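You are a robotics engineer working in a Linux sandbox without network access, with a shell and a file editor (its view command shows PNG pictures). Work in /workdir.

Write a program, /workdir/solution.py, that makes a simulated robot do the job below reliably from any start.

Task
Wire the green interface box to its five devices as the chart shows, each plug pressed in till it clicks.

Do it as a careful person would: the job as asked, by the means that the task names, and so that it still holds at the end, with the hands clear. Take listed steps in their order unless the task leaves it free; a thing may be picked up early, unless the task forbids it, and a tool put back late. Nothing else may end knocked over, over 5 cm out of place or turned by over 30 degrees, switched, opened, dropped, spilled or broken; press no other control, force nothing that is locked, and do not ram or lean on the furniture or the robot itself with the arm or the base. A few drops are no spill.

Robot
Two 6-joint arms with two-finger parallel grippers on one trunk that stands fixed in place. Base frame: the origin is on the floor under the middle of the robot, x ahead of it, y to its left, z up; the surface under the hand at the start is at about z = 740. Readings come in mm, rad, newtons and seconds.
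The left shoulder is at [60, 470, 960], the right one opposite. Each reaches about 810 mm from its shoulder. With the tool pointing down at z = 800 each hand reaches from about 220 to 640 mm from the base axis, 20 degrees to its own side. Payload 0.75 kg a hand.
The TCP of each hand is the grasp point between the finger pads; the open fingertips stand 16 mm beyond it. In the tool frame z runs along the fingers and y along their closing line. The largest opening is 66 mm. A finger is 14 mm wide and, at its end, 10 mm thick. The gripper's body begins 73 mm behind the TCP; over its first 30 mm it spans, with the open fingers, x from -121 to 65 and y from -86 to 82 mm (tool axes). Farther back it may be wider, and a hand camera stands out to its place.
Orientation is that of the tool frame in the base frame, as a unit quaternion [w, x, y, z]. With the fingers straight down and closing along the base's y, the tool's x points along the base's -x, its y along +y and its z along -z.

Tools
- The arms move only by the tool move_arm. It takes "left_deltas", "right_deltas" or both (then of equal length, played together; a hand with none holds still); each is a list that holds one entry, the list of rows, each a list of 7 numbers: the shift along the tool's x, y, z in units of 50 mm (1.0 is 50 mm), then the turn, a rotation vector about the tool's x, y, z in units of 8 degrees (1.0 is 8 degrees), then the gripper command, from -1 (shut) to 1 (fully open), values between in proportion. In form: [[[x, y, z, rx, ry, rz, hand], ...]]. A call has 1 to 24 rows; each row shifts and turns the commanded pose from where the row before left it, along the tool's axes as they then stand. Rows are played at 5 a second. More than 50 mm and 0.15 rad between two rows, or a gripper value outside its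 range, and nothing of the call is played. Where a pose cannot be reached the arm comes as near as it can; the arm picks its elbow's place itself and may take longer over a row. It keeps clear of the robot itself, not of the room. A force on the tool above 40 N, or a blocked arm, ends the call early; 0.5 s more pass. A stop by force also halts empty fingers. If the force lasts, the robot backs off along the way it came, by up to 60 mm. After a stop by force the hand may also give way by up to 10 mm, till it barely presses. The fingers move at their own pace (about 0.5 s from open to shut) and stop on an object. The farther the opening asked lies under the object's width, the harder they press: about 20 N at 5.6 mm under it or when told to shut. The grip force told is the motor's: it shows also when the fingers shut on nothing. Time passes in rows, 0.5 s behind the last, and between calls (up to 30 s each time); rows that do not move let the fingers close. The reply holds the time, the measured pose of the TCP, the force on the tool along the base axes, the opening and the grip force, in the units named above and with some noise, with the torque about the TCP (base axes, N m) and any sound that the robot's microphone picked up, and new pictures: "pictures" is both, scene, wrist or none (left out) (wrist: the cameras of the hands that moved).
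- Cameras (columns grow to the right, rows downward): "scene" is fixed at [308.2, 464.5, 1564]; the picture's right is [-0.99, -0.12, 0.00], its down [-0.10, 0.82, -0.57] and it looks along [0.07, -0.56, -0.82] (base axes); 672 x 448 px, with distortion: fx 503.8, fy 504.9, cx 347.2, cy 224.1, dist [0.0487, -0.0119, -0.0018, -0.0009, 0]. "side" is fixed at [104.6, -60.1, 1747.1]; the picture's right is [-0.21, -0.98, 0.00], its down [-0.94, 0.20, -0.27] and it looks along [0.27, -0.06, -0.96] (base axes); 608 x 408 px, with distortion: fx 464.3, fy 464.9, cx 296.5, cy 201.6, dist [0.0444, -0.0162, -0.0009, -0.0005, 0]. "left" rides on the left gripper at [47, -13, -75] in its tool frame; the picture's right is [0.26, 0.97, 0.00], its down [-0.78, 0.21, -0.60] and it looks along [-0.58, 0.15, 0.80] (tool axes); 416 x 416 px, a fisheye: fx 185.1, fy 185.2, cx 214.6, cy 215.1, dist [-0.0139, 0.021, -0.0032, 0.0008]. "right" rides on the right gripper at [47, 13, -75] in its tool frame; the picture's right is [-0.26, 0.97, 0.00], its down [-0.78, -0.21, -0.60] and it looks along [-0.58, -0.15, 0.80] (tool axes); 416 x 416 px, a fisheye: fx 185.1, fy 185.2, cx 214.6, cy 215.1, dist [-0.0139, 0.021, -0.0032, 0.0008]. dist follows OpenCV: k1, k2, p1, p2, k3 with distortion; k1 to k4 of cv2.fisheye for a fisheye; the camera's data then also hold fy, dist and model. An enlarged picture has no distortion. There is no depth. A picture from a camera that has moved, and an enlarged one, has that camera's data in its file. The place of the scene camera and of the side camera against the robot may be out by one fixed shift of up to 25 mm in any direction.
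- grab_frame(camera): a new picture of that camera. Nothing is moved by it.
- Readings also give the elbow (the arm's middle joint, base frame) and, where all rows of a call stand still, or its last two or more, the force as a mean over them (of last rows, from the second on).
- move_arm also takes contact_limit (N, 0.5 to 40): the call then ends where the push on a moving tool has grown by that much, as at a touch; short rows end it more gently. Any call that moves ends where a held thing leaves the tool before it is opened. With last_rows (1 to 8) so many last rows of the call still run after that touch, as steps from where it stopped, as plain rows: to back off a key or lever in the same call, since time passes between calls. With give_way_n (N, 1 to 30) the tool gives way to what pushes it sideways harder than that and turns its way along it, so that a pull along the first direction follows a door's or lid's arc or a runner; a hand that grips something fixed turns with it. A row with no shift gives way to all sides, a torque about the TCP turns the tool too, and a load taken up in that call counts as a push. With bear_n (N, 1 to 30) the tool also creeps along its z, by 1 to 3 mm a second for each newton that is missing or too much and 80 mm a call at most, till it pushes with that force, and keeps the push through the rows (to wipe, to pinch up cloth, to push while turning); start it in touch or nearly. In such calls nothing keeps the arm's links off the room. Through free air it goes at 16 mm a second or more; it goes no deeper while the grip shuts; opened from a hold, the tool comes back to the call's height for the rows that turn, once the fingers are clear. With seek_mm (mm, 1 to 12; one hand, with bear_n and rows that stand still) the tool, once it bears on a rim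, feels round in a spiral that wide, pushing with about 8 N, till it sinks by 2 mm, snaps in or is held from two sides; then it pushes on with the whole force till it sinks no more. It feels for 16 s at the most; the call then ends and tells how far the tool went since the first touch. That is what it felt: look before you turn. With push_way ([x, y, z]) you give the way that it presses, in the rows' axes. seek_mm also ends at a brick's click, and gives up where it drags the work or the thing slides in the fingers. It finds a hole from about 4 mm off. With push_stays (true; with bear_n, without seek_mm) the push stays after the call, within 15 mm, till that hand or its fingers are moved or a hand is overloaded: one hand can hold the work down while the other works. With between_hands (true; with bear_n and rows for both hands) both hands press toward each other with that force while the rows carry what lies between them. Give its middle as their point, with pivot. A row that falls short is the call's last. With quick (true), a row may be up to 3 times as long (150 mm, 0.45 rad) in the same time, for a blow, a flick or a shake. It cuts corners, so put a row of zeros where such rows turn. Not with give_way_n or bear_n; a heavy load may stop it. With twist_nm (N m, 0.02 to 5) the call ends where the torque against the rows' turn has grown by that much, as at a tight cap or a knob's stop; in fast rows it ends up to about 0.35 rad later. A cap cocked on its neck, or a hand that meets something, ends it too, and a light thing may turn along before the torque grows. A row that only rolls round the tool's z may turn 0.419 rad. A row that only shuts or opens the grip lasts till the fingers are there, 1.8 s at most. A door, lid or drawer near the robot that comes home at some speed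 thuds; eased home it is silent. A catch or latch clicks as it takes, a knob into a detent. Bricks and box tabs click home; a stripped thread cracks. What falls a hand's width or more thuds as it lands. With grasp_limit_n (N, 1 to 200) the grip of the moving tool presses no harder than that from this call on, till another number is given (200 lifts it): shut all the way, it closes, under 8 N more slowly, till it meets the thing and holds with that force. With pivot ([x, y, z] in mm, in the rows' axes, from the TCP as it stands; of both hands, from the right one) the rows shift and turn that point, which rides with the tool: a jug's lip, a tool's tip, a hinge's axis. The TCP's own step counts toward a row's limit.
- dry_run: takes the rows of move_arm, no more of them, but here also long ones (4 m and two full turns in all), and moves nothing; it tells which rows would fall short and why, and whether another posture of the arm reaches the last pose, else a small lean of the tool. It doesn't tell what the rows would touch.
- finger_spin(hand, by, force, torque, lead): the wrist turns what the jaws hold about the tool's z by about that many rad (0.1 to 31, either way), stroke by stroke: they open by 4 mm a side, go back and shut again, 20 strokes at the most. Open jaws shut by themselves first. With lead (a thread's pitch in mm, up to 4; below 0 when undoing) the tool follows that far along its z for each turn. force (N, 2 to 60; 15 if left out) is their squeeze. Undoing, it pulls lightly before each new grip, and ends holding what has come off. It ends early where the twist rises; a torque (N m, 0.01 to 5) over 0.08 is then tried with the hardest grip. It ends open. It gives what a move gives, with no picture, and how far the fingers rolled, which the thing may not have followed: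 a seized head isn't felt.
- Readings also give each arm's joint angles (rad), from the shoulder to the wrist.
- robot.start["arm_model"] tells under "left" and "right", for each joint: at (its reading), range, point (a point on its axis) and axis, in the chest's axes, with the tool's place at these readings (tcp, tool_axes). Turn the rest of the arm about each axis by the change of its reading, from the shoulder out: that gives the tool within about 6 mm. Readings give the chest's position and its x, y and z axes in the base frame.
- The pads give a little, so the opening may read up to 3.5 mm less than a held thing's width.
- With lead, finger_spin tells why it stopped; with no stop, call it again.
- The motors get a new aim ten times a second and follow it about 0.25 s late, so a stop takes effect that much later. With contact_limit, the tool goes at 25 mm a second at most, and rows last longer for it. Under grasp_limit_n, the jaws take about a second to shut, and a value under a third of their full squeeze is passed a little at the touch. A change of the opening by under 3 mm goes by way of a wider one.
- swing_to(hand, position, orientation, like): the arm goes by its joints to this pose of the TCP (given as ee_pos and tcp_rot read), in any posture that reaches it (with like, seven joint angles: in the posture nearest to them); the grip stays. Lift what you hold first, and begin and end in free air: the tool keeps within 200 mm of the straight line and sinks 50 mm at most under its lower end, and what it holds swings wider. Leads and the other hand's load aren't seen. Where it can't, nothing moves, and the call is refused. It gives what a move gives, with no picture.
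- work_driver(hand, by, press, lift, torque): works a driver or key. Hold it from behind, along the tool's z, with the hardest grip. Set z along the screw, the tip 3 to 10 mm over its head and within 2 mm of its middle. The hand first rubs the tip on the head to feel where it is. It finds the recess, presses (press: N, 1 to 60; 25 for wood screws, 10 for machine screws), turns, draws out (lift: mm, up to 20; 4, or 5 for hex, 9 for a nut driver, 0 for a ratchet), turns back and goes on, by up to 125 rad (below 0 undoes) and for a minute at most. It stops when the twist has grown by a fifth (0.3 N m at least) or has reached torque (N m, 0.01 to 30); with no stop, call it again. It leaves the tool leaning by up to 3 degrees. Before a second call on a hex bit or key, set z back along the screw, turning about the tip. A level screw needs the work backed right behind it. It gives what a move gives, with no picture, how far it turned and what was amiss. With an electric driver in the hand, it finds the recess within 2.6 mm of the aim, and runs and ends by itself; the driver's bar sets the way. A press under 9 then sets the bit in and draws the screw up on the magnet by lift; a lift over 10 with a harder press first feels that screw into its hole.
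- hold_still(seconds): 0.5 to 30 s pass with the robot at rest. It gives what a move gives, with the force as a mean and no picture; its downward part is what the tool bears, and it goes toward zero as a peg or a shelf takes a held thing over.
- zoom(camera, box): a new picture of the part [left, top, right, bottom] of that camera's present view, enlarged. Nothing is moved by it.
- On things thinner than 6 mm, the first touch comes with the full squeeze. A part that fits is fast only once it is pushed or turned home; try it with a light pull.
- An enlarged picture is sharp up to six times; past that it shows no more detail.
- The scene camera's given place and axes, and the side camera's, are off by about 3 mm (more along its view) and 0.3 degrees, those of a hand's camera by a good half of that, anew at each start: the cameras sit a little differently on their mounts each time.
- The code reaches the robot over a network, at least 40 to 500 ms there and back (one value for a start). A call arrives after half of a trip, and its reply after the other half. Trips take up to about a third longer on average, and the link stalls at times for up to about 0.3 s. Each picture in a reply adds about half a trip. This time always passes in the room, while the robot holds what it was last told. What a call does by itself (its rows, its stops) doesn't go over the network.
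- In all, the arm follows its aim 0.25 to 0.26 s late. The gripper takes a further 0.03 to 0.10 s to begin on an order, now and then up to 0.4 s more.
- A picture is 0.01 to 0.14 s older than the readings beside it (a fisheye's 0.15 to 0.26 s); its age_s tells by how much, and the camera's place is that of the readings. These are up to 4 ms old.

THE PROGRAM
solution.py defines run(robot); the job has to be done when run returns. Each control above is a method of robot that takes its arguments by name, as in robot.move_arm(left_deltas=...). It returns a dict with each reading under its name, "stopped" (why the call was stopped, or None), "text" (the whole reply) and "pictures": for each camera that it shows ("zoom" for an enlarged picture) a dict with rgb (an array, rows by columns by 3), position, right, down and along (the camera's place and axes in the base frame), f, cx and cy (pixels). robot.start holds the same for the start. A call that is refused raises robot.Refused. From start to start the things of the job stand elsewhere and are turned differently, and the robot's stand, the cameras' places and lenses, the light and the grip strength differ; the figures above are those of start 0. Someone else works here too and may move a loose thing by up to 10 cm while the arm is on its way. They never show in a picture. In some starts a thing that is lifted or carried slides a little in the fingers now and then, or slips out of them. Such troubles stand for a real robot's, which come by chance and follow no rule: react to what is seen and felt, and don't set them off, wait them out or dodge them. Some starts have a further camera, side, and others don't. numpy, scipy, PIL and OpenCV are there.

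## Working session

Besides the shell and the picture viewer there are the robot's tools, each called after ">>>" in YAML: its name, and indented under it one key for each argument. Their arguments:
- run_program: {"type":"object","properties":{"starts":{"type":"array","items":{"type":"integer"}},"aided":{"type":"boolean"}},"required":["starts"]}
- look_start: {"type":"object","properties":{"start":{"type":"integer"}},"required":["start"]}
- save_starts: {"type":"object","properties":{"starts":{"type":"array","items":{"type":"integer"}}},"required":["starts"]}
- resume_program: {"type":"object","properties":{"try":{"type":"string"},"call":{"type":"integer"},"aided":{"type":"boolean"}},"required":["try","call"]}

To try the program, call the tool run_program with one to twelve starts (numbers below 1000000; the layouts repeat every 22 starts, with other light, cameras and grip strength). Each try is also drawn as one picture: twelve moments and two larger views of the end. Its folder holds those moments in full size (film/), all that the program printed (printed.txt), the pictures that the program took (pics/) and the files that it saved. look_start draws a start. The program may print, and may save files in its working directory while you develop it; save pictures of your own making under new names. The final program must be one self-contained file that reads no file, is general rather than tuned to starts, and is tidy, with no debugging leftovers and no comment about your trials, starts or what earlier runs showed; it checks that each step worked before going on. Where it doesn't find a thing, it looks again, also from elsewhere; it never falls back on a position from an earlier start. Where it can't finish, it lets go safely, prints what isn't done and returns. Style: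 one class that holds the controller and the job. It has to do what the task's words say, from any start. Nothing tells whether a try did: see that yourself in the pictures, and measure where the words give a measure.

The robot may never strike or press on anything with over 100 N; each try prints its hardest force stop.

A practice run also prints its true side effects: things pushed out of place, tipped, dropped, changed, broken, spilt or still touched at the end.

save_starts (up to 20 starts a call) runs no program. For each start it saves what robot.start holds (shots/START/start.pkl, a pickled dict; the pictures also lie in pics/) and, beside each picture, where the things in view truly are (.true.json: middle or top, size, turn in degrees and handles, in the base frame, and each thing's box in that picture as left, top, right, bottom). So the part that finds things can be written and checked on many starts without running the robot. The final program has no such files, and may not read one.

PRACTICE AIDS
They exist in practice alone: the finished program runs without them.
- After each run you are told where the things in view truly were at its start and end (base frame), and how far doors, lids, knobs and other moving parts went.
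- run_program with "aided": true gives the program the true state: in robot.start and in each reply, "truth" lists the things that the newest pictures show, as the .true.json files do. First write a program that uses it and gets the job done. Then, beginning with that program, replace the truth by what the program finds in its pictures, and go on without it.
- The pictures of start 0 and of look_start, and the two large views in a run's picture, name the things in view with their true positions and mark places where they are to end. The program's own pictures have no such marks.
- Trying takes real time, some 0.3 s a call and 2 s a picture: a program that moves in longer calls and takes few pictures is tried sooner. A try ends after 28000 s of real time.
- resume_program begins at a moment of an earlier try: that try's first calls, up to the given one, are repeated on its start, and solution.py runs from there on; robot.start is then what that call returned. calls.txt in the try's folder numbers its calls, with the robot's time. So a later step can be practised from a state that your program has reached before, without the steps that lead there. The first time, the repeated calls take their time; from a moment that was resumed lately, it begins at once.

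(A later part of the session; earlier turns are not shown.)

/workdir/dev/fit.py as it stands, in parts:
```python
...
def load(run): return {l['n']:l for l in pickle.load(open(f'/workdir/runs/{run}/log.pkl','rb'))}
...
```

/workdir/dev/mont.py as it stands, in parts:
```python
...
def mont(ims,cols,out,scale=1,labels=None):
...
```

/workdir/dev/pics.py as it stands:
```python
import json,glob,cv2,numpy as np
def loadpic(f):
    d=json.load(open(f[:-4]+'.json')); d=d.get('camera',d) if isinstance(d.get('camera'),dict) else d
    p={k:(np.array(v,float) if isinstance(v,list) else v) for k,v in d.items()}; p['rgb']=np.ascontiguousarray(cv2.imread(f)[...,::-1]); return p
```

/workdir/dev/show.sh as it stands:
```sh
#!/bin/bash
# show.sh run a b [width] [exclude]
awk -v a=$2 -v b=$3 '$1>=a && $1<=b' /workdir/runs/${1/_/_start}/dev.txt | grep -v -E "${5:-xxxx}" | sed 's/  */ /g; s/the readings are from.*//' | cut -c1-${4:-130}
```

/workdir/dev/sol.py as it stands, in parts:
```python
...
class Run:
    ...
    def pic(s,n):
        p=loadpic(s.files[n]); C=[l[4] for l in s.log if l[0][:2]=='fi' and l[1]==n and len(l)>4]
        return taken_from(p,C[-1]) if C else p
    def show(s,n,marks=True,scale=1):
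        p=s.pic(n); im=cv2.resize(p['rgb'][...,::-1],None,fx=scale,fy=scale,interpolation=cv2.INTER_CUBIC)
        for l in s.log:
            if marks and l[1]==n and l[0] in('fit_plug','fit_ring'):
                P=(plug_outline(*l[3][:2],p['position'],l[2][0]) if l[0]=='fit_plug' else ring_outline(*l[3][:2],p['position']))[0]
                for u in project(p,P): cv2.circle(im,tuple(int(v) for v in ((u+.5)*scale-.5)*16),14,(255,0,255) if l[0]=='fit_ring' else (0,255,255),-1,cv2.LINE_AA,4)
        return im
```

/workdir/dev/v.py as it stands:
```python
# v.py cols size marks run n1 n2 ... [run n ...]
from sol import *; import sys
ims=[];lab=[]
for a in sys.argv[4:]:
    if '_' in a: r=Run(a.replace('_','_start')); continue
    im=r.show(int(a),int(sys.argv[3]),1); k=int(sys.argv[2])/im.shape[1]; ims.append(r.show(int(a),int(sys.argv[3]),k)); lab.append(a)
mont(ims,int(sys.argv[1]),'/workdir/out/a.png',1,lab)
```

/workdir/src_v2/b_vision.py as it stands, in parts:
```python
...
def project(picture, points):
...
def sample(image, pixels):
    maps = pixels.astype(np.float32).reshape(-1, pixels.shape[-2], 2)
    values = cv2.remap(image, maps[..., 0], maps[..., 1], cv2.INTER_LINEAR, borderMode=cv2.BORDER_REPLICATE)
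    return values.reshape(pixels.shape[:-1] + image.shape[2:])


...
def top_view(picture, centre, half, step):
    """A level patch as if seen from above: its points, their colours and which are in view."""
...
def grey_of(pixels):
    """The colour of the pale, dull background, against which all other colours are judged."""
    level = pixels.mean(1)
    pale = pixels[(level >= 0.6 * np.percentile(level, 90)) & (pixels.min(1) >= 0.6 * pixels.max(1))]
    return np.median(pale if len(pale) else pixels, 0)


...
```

View /workdir/out/a.png

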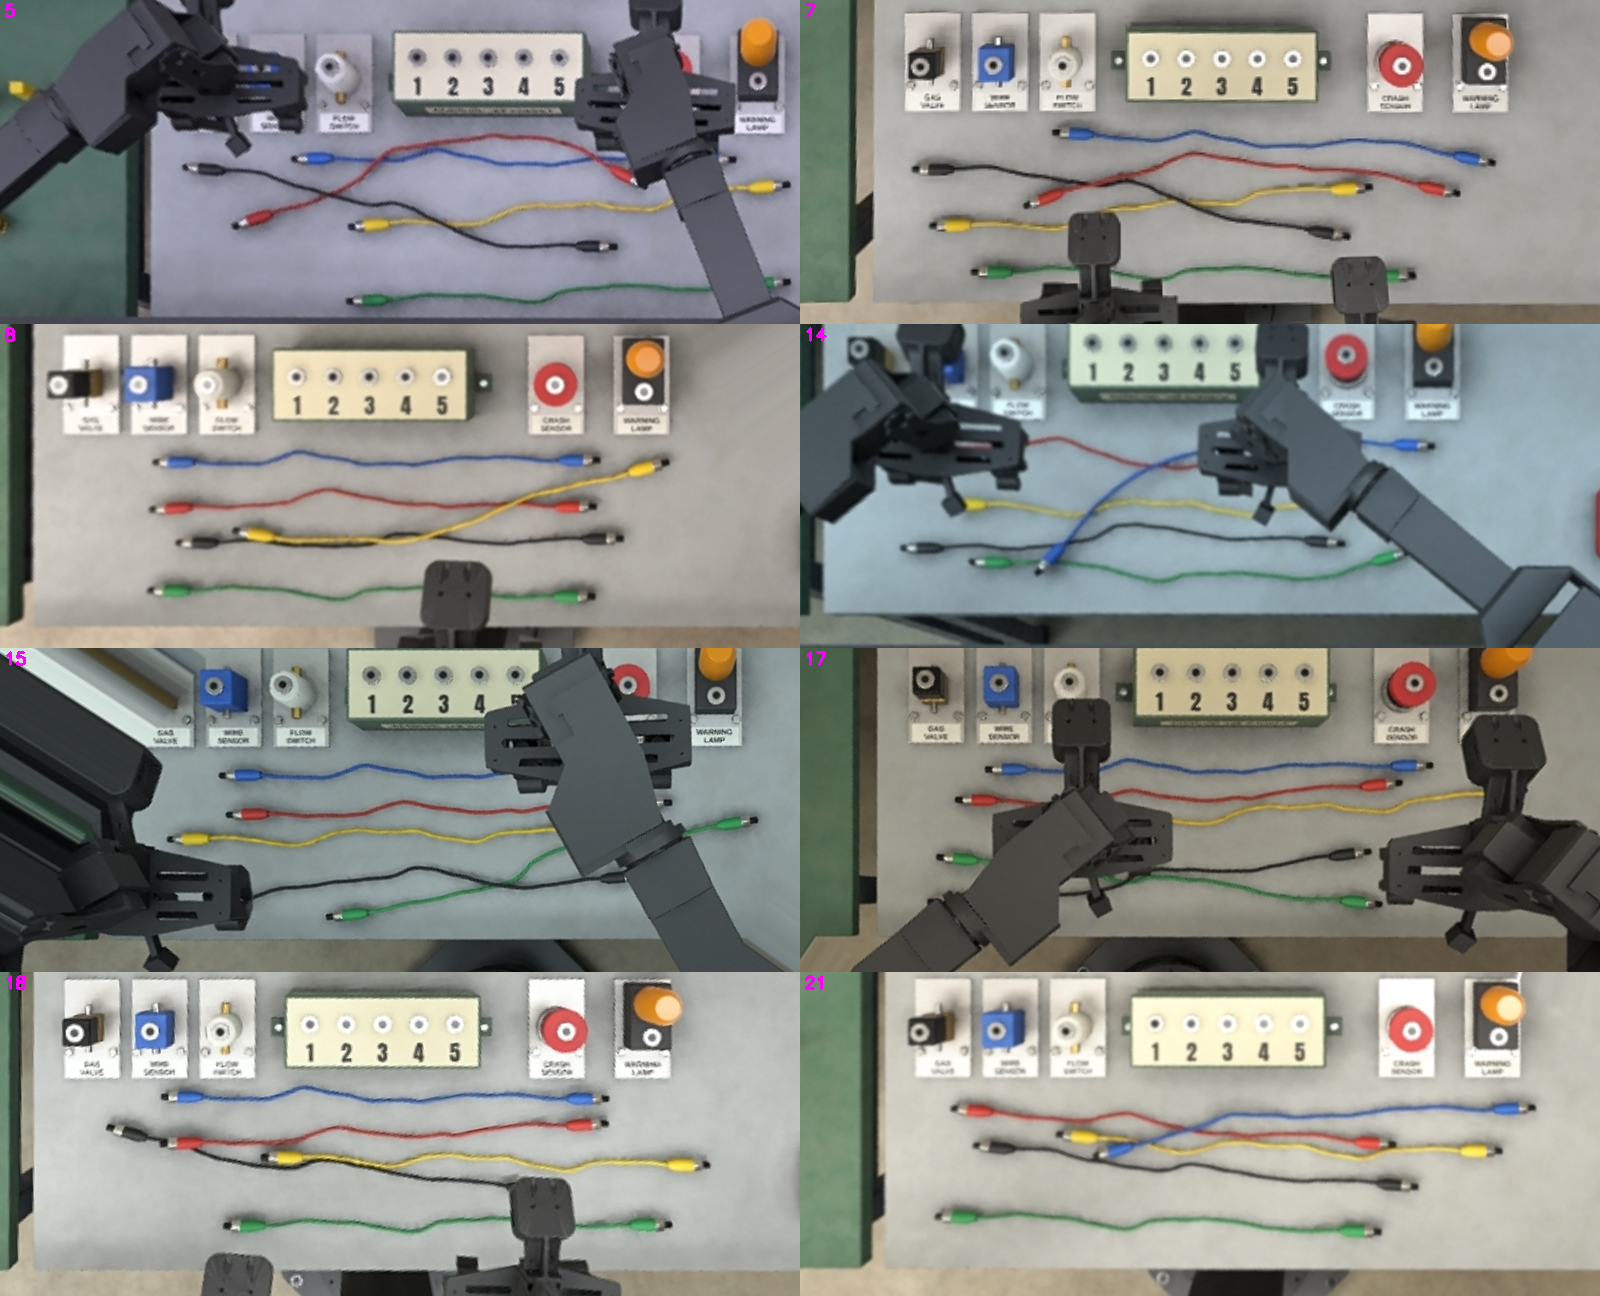

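```bash
cd /workdir/dev; python3 v.py 4 400 0 019_22 8 9 019_27 9 019_29 9 019_36 9 019_40 9 019_43 9 32; python3 -c "
from sol import *
r=Run('019_start22'); p=r.pic(9); print(p['rgb'].shape,p['f'],p['position'],p['along'])"
```

```text
(416, 416, 3) 97.0 [ 369.2 -193.5 1021.5] [0.9 0.1 0.3]
```

View /workdir/out/a.png

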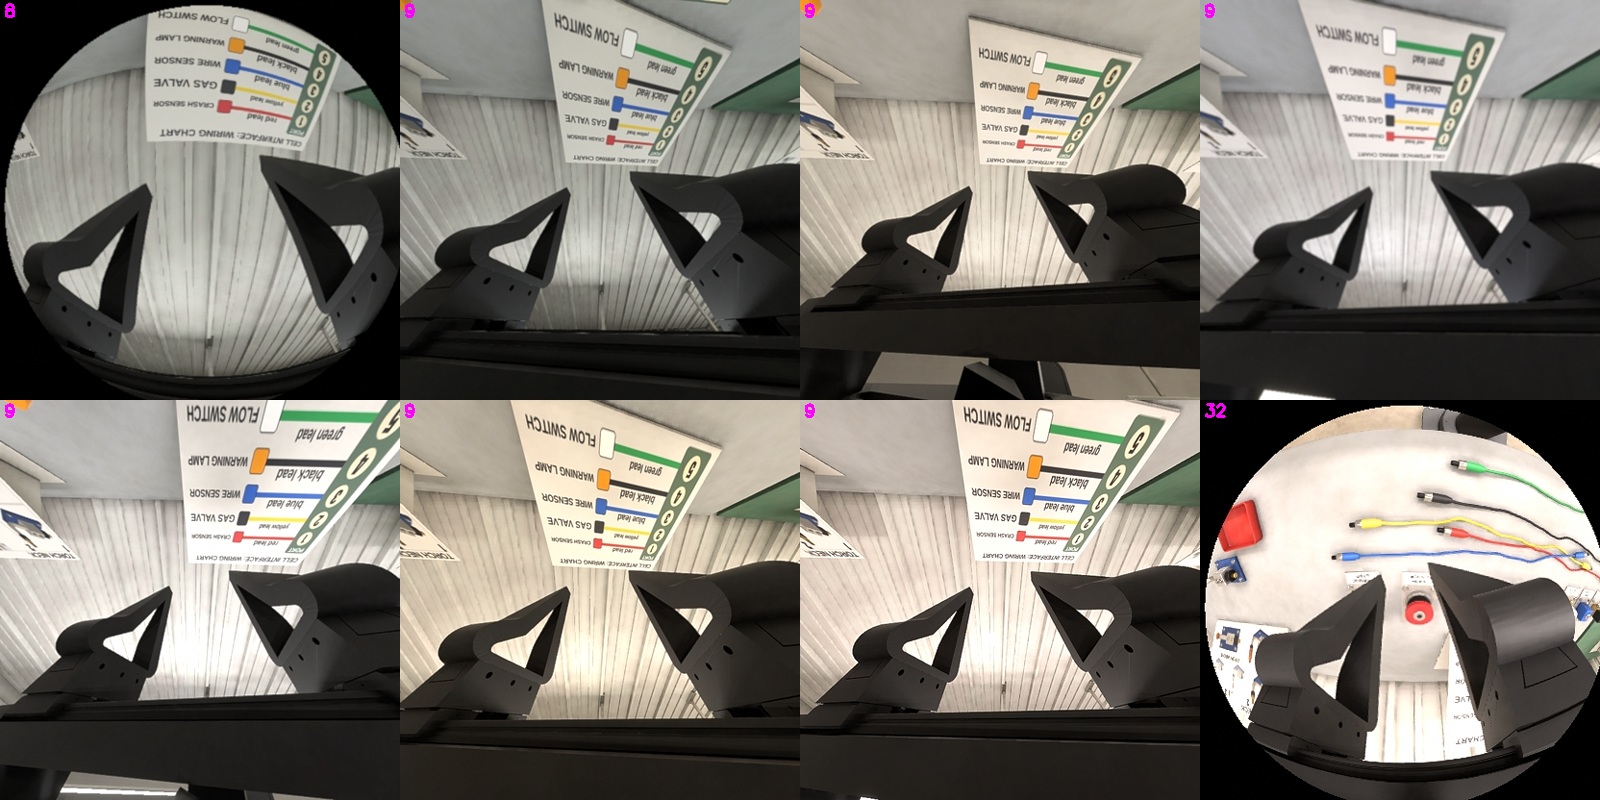

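```bash
cd /workdir/dev; python3 - <<'E'
from t1 import *
for s in range(22):
    T={t['name']:t for f in glob.glob(f'/workdir/shots/{s}/pics/*.true.json') for t in json.load(open(f))['things']}
    c=[t for n,t in T.items() if 'chart' in n]; b=[t for n,t in T.items() if 'interface' in n or 'box' in n]
    if s==0: print(list(T)); print(c,b)
    print(s,[(t['centre'],t['yaw']) for t in c],[(t['centre'][:2],t.get('yaw')) for t in b if 'inter' in t['name']],end=' | ')
r=Run('019_start43'); p=r.pic(32); pts,im,seen=top_view(p,np.array([398,-350,747.]),(20,50),3.)
g=grey_of(top_view(p,np.array([370,-350,747.]),(210,300),3.)[1].reshape(-1,3)); print(g); print(im[5:9,8:22:2].astype(int).tolist())
E
```

```text
['yellow lead', 'yellow plug', 'blue lead', 'blue plug', 'green lead', 'green plug', 'red lead', 'red plug', 'black lead', 'black plug']
[] []
0 [] [] | 1 [] [] | 2 [([794.0, -193.0, 873.0], -87.0)] [] | 3 [] [] | 4 [([719.0, -127.0, 873.0], -89.0)] [] | 5 [([739.0, -70.0, 873.0], -97.0)] [] | 6 [] [] | 7 [] [] | 8 [] [] | 9 [([696.0, -88.0, 873.0], -83.0)] [] | 10 [] [] | 11 [([782.0, 33.0, 873.0], -87.0)] [] | 12 [] [] | 13 [] [] | 14 [] [] | 15 [] [] | 16 [] [] | 17 [] [] | 18 [([760.0, -14.0, 873.0], -97.0)] [] | 19 [] [] | 20 [] [] | 21 [] [] | [253.5 240.2 229.1]
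[[[92, 83, 79], [144, 130, 119], [179, 163, 145], [253, 250, 148], [255, 254, 134], [255, 255, 139], [255, 254, 145]], [[49, 43, 42], [173, 159, 146], [238, 234, 225], [253, 252, 161], [255, 255, 141], [255, 255, 146], [255, 254, 146]], [[57, 49, 48], [166, 153, 141], [202, 186, 170], [254, 250, 139], [255, 254, 111], [255, 254, 110], [255, 253, 110]], [[219, 207, 201], [193, 179, 167], [192, 175, 160], [246, 226, 122], [249, 235, 98], [247, 232, 99], [248, 237, 102]]]
```

```bash
cd /workdir/dev; python3 - <<'E'
from t1 import *
T={t['name']:t for f in glob.glob(f'/workdir/shots/2/pics/*.true.json') for t in json.load(open(f))['things']}
print([t for n,t in T.items() if 'chart' in n])
ims=[]
for k,dx,dy in (('22',0,-100),('27',-50,-100),('29',0,0),('36',0,50),('40',0,50),('43',0,0)):
    r=Run('019_start'+k); p=r.pic(8); p0=r.pic(7)
    c=np.array([554+dx+190,-30+dy-40,880.]); up=np.array([np.sin(.42),0,np.cos(.42)])
    P=c+np.arange(200,-200,-1.5)[:,None,None]*up+np.arange(300,-300,-1.5)[None,:,None]*np.array([0,1.,0])
    ims.append(sample(p['rgb'],project(p,P))[...,::-1].copy())
mont(ims,3,'/workdir/out/a.png',1,list('abcdef'))
E
```

```text
[{'name': 'wiring chart', 'centre': [794.0, -193.0, 873.0], 'size': [420.0, 193.0, 265.0], 'yaw': -87.0, 'tilt': 0, 'foot_top_z': [740.0, 1005.0], 'box': [58, 239, 186, 365]}]
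```

View /workdir/out/a.png

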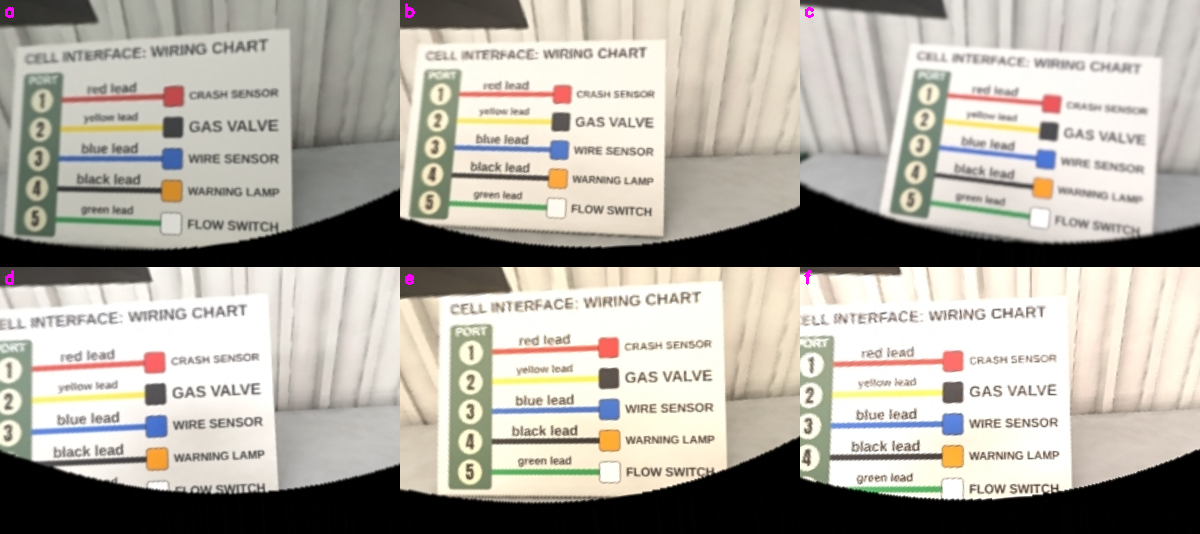

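```bash
cd /workdir/dev; ./show.sh 019_29 672 715 170 'miss|fit_' | head -60
```

```text
672 move r p [554.5 -77.6 828.6] F [5, 2, 17] w 13.6
673 move r p [554.3 -77.6 828.4] F [8, 6, 20] w 13.6
674 move r p [553.3 -77.1 827.8] F [3, 0, 23] w 13.6
675 move r p [553.2 -77.1 827.7] F [5, 2, 25] w 13.6
676 move r p [553.1 -77.1 827.7] F [4, 1, 29] w 13.6
677 move r p [553. -77. 827.5] F [5, 4, 29] w 13.6
678 GAUGE across [-0.7 -0.2] h -8.4 tilt [0.1 2. ] held [26.1 0.2 30.8] 31.3
679 move r p [552.8 -76.7 827.5] F [7, 9, -4] w 13.6
679 PRESSED False
680 move r p [552. -79.2 846.1] F [11, 13, -7] w 13.6
681 GAUGE across [ 0.7 -3.3] h 10.6 tilt [0.5 4.3] held [24.8 0.2 32.7] 34.9
682 move r p [551.9 -77.4 847.8] F [0, 1, -7] w 13.6
683 GAUGE across [-2.3 -1.4] h 11.6 tilt [1. 1.] held [24.8 0.2 32.3] 35.5
684 move r p [556.2 -74.9 848. ] F [-12, -12, 2] w 13.6
685 GAUGE across [1.2 1.9] h 11.5 tilt [0.9 1.3] held [24.8 0.2 32.2] 35.8
686 move r p [555.6 -75.5 843.9] F [1, 3, 3] w 13.6
687 GAUGE across [0.5 1.6] h 7.7 tilt [0.7 1.4] held [24.9 0.2 31.8] 36.1
688 move r p [555.8 -76.1 841.9] F [2, 3, 3] w 13.6
689 GAUGE across [1. 1.2] h 6.1 tilt [0.7 1.3] held [24.9 0.1 31.9] 35.9
690 move r p [556.3 -77.2 839.8] F [7, 11, -3] w 13.6
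691 GAUGE across [ 1.3 -0.3] h 3.6 tilt [0.6 1.5] held [24.9 0.1 31.9] 36.2
692 move r p [555.5 -77.3 835.1] F [-3, -3, 5] w 13.6
693 move r p [555.4 -77.2 833.6] F [0, 2, 7] w 13.6
694 move r p [555.6 -77.4 831.6] F [0, 3, 8] w 13.6
695 move r p [555.6 -77.3 830.5] F [-2, 0, 10] w 13.6
696 GAUGE across [-1.2 0.2] h -5.7 tilt [0.2 0.1] held [25.2 0.2 31.5] 35.3
697 move r p [555.6 -77.5 829.9] F [0, 4, 11] w 13.6
698 move r p [555.6 -77.5 829.6] F [1, 3, 13] w 13.6
699 GAUGE across [-1.8 0.2] h -6.4 tilt [ 0.2 -0.3] held [25.4 0.3 30.9] 35.4
700 move r p [555.5 -77.6 828.8] F [-1, 0, 16] w 13.6
701 move r p [555.9 -77.8 825.1] F [4, 4, 15] w 13.6 heard: snap
702 GAUGE across [ 3.2 -1.3] h -11.0 tilt [1.9 5. ] held [22.6 0.1 34.5] 40.8
703 move r p [555.9 -77.7 825. ] F [5, 8, -1] w 13.6
703 PRESSED False
704 move r p [552.4 -76.4 826.8] F [-4, -6, 0] w 13.4 stopped in row 5 (right hand): the force on the tool passed its limit at 40 N (
704 SETBACK the arm was stopped in row 5 (right hand): the force on the tool passed its limit at 40 N (
705 move r p [552.5 -76.2 826.8] F [10, 15, -8] w 13.3
706 move r p [552. -75.9 827.6] F [-1, -3, 0] w 13.1 stopped in row 5 (right hand): the force on the tool passed its limit at 40 N (
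706 SETBACK the arm was stopped in row 5 (right hand): the force on the tool passed its limit at 40 N (
707 move r p [552.1 -76. 827.4] F [11, 15, -8] w 13.4
707 LAY right black {'in_place': True}
708 move r p [549.6 -76.2 828.5] F [-6, -11, 1] w 13.6 stopped in row 4 (right hand): the force on the tool passed its limit at 40 N (
708 NOTE the arm was stopped in row 4 (right hand): the force on the tool passed its limit at 40 N (
709 move r p [550.5 -75.7 828.6] F [9, 12, -8] w 13.4
709 LAY right black {'in_place': True}
710 move r p [547.4 -76.6 830.8] F [-7, -10, 2] w 13.4 stopped in row 4 (right hand): the force on the tool passed its limit at 40 N (
710 NOTE the arm was stopped in row 4 (right hand): the force on the tool passed its limit at 40 N (
711 move r p [547.8 -76.7 830.9] F [1, 1, -6] w 13.5
712 move r p [550.2 -77.9 832.8] F [9, 13, -6] w 27.4
713 move r p [529.3 -74.5 857.3] F [10, 14, -6] w 27.6
714 move r p [465. -58.1 933.6] F [6, 12, -4] w 27.6
715 swin r p [ 323.6 -438.1 993.1] F [7, 2, 1] w 27.6
715 CONNECT black t=908
```

```bash
cd /workdir/dev; ./show.sh 019_27 615 790 120 'miss|fit_' | grep -E 'GAUGE|PRESSED|heard|NOTE' | awk '/PRESSED|heard|NOTE/{print prev; print} {prev=$0}' | head -40;  python3 v.py 4 400 1 019_27 $(./show.sh 019_27 600 640 150 | grep -o 'fit_ring #[0-9]*' | cut -d'#' -f2 | sed -n '2p;5p;6p;9p') 019_29 $(./show.sh 019_29 650 700 150 | grep -o 'fit_ring #[0-9]*' | cut -d'#' -f2 | tail -4)
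```

```text
643 GAUGE across [ 0. -0.2] h -9.8 tilt [-0.5 2.2] held [29.1 -1.1 25.9] 19.9
644 PRESSED False
670 GAUGE across [ 2.6 -0.4] h -4.3 tilt [-2. 0.9] held [29.1 -1. 25.3] 19.3
671 PRESSED False
697 GAUGE across [-0.4 2. ] h -4.7 tilt [-2.9 3.4] held [29.2 -1. 24.6] 18.6
698 PRESSED False
730 GAUGE across [-1.9 2.1] h -2.6 tilt [-2. 3.1] held [29.1 -1. 24.4] 18.2
731 PRESSED False
749 GAUGE across [ 2. -2.2] h -9.2 tilt [-1.4 1.7] held [28.7 -1.2 25.6] 18.9
753 move r p [492.3 -80. 829.1] F [0, 2, 15] w 13.5 heard: snap
754 GAUGE across [3.7 0.1] h -16.4 tilt [-1.7 1.4] held [25.6 -0.8 24.7] 18.6
755 PRESSED False
755 PRESSED False
756 move r p [493.7 -79.6 854.2] F [5, 8, -7] w 13.5 heard: pop
756 move r p [493.7 -79.6 854.2] F [5, 8, -7] w 13.5 heard: pop
756 NOTE pop
783 GAUGE across [-5. -1.] h -2.4 tilt [ 0.8 -1.2] held [28.4 -0.8 26.6] 21.0
784 PRESSED False
```

View /workdir/out/a.png

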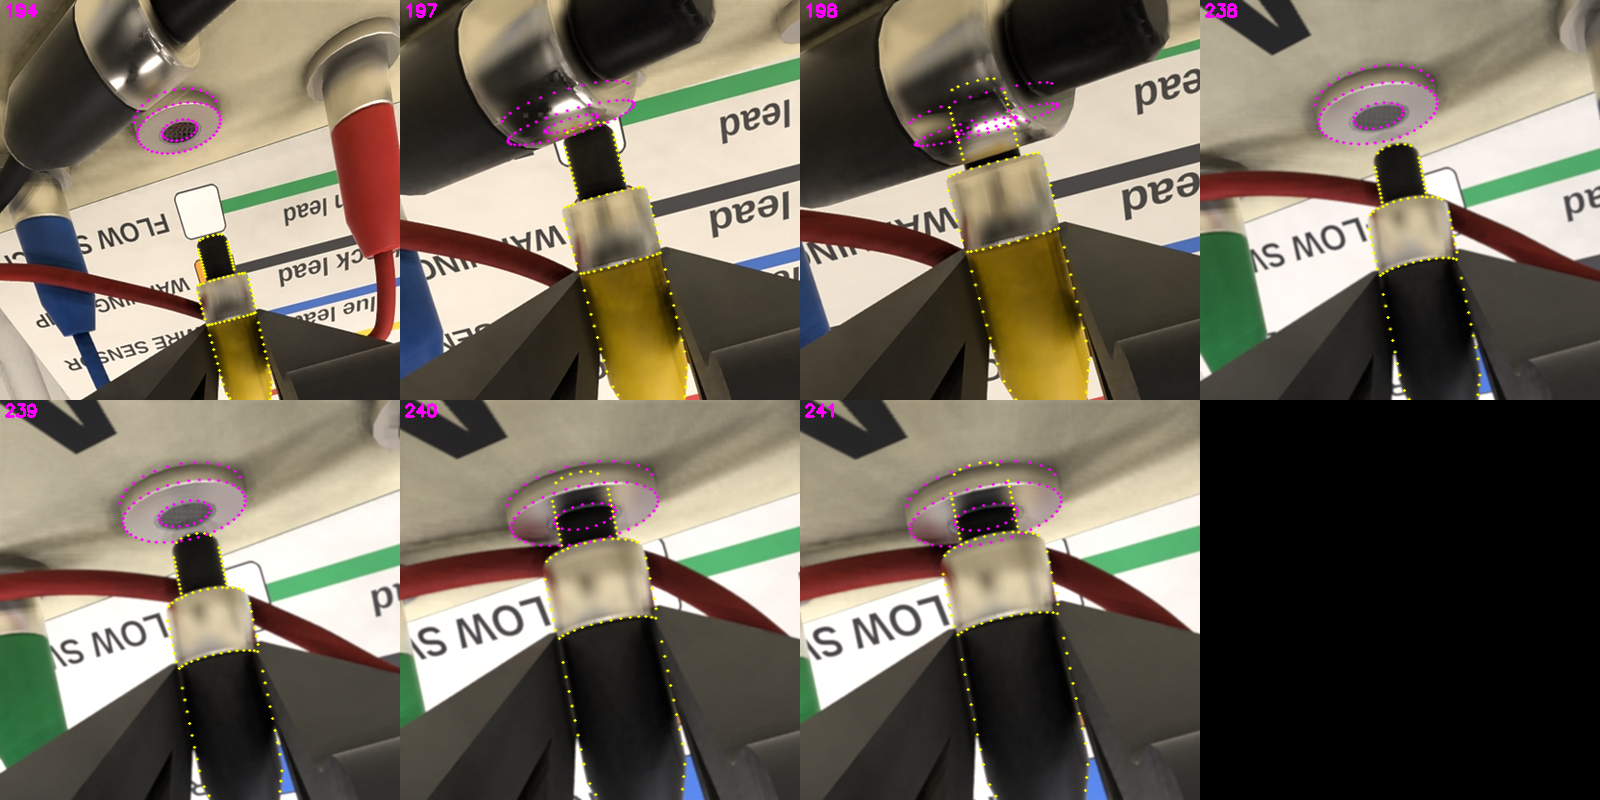

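```bash
cd /workdir/dev; python3 - <<'E'
from sol import *
ims=[];lab=[]
for k in ('22','27','29','36','40','43'):
    r=Run('019_start'+k); L=[l for l in r.log if l[0] in('fit_plug','fit_ring')]
    out=[];ns=[]
    for a,b in zip(L,L[1:]):
        if a[0]=='fit_plug' and b[0]=='fit_ring' and tuple(a[2][3])==(5,8,1.5,1.5):
            out.append(f"{a[2][0][:3]} {(a[3][0]-b[3][0])@b[3][1]:.1f} q{a[3][2]*100:.0f}/{b[3][2]*100:.0f} d{norm(a[3][0]-a[2][1]):.0f}"); ns.append(a[1])
    print(k,'; '.join(out))
    if k in('29','40'):
        for n in ns: ims.append(r.show(n,1,.72)); lab.append(str(n))
mont(ims[:20],5,'/workdir/out/a.png',1,lab)
E
```

```text
22 yel -10.0 q77/56 d14; blu -9.3 q63/62 d12; gre -9.1 q69/63 d15; red -9.2 q73/70 d12; yel -9.4 q76/69 d11; blu -9.6 q77/68 d10; bla -9.9 q72/77 d8; gre -8.5 q66/62 d13; red -9.3 q69/79 d10
27 blu -10.3 q63/82 d4; red -8.5 q74/67 d6; yel -9.3 q74/59 d7; blu -8.2 q72/38 d5; red -9.7 q66/78 d5; bla -8.8 q63/63 d15
29 yel -10.3 q76/52 d3; blu -9.2 q73/70 d3; gre -9.8 q79/76 d7; red -9.2 q73/54 d9; yel -10.4 q72/58 d10; blu -8.9 q64/60 d6; gre -10.0 q68/48 d10; red -10.7 q59/82 d8; bla -10.1 q62/58 d14
36 yel -10.2 q83/52 d1; blu -9.4 q63/73 d2; gre -9.5 q73/74 d5; red -8.9 q76/61 d4; bla -9.4 q70/65 d4; gre -9.0 q71/65 d8; red -9.5 q63/78 d4; bla -10.2 q67/52 d9
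40 yel -12.2 q56/51 d20; blu -11.7 q68/78 d19; gre -9.2 q73/67 d12; red -9.9 q80/75 d18; yel -9.7 q81/64 d18; blu -8.5 q79/60 d19; bla -9.7 q68/66 d17; gre -8.8 q69/65 d16; red -12.2 q60/78 d16; bla -8.5 q68/62 d12
43 yel -10.0 q82/52 d6; blu -9.7 q67/69 d4; gre -9.1 q73/69 d5; red -9.9 q74/76 d8; yel -9.5 q50/64 d6; blu -9.8 q73/75 d5; bla -10.2 q70/84 d3; gre -9.3 q69/72 d7; red -10.6 q63/89 d7; bla -9.3 q64/66 d15
```

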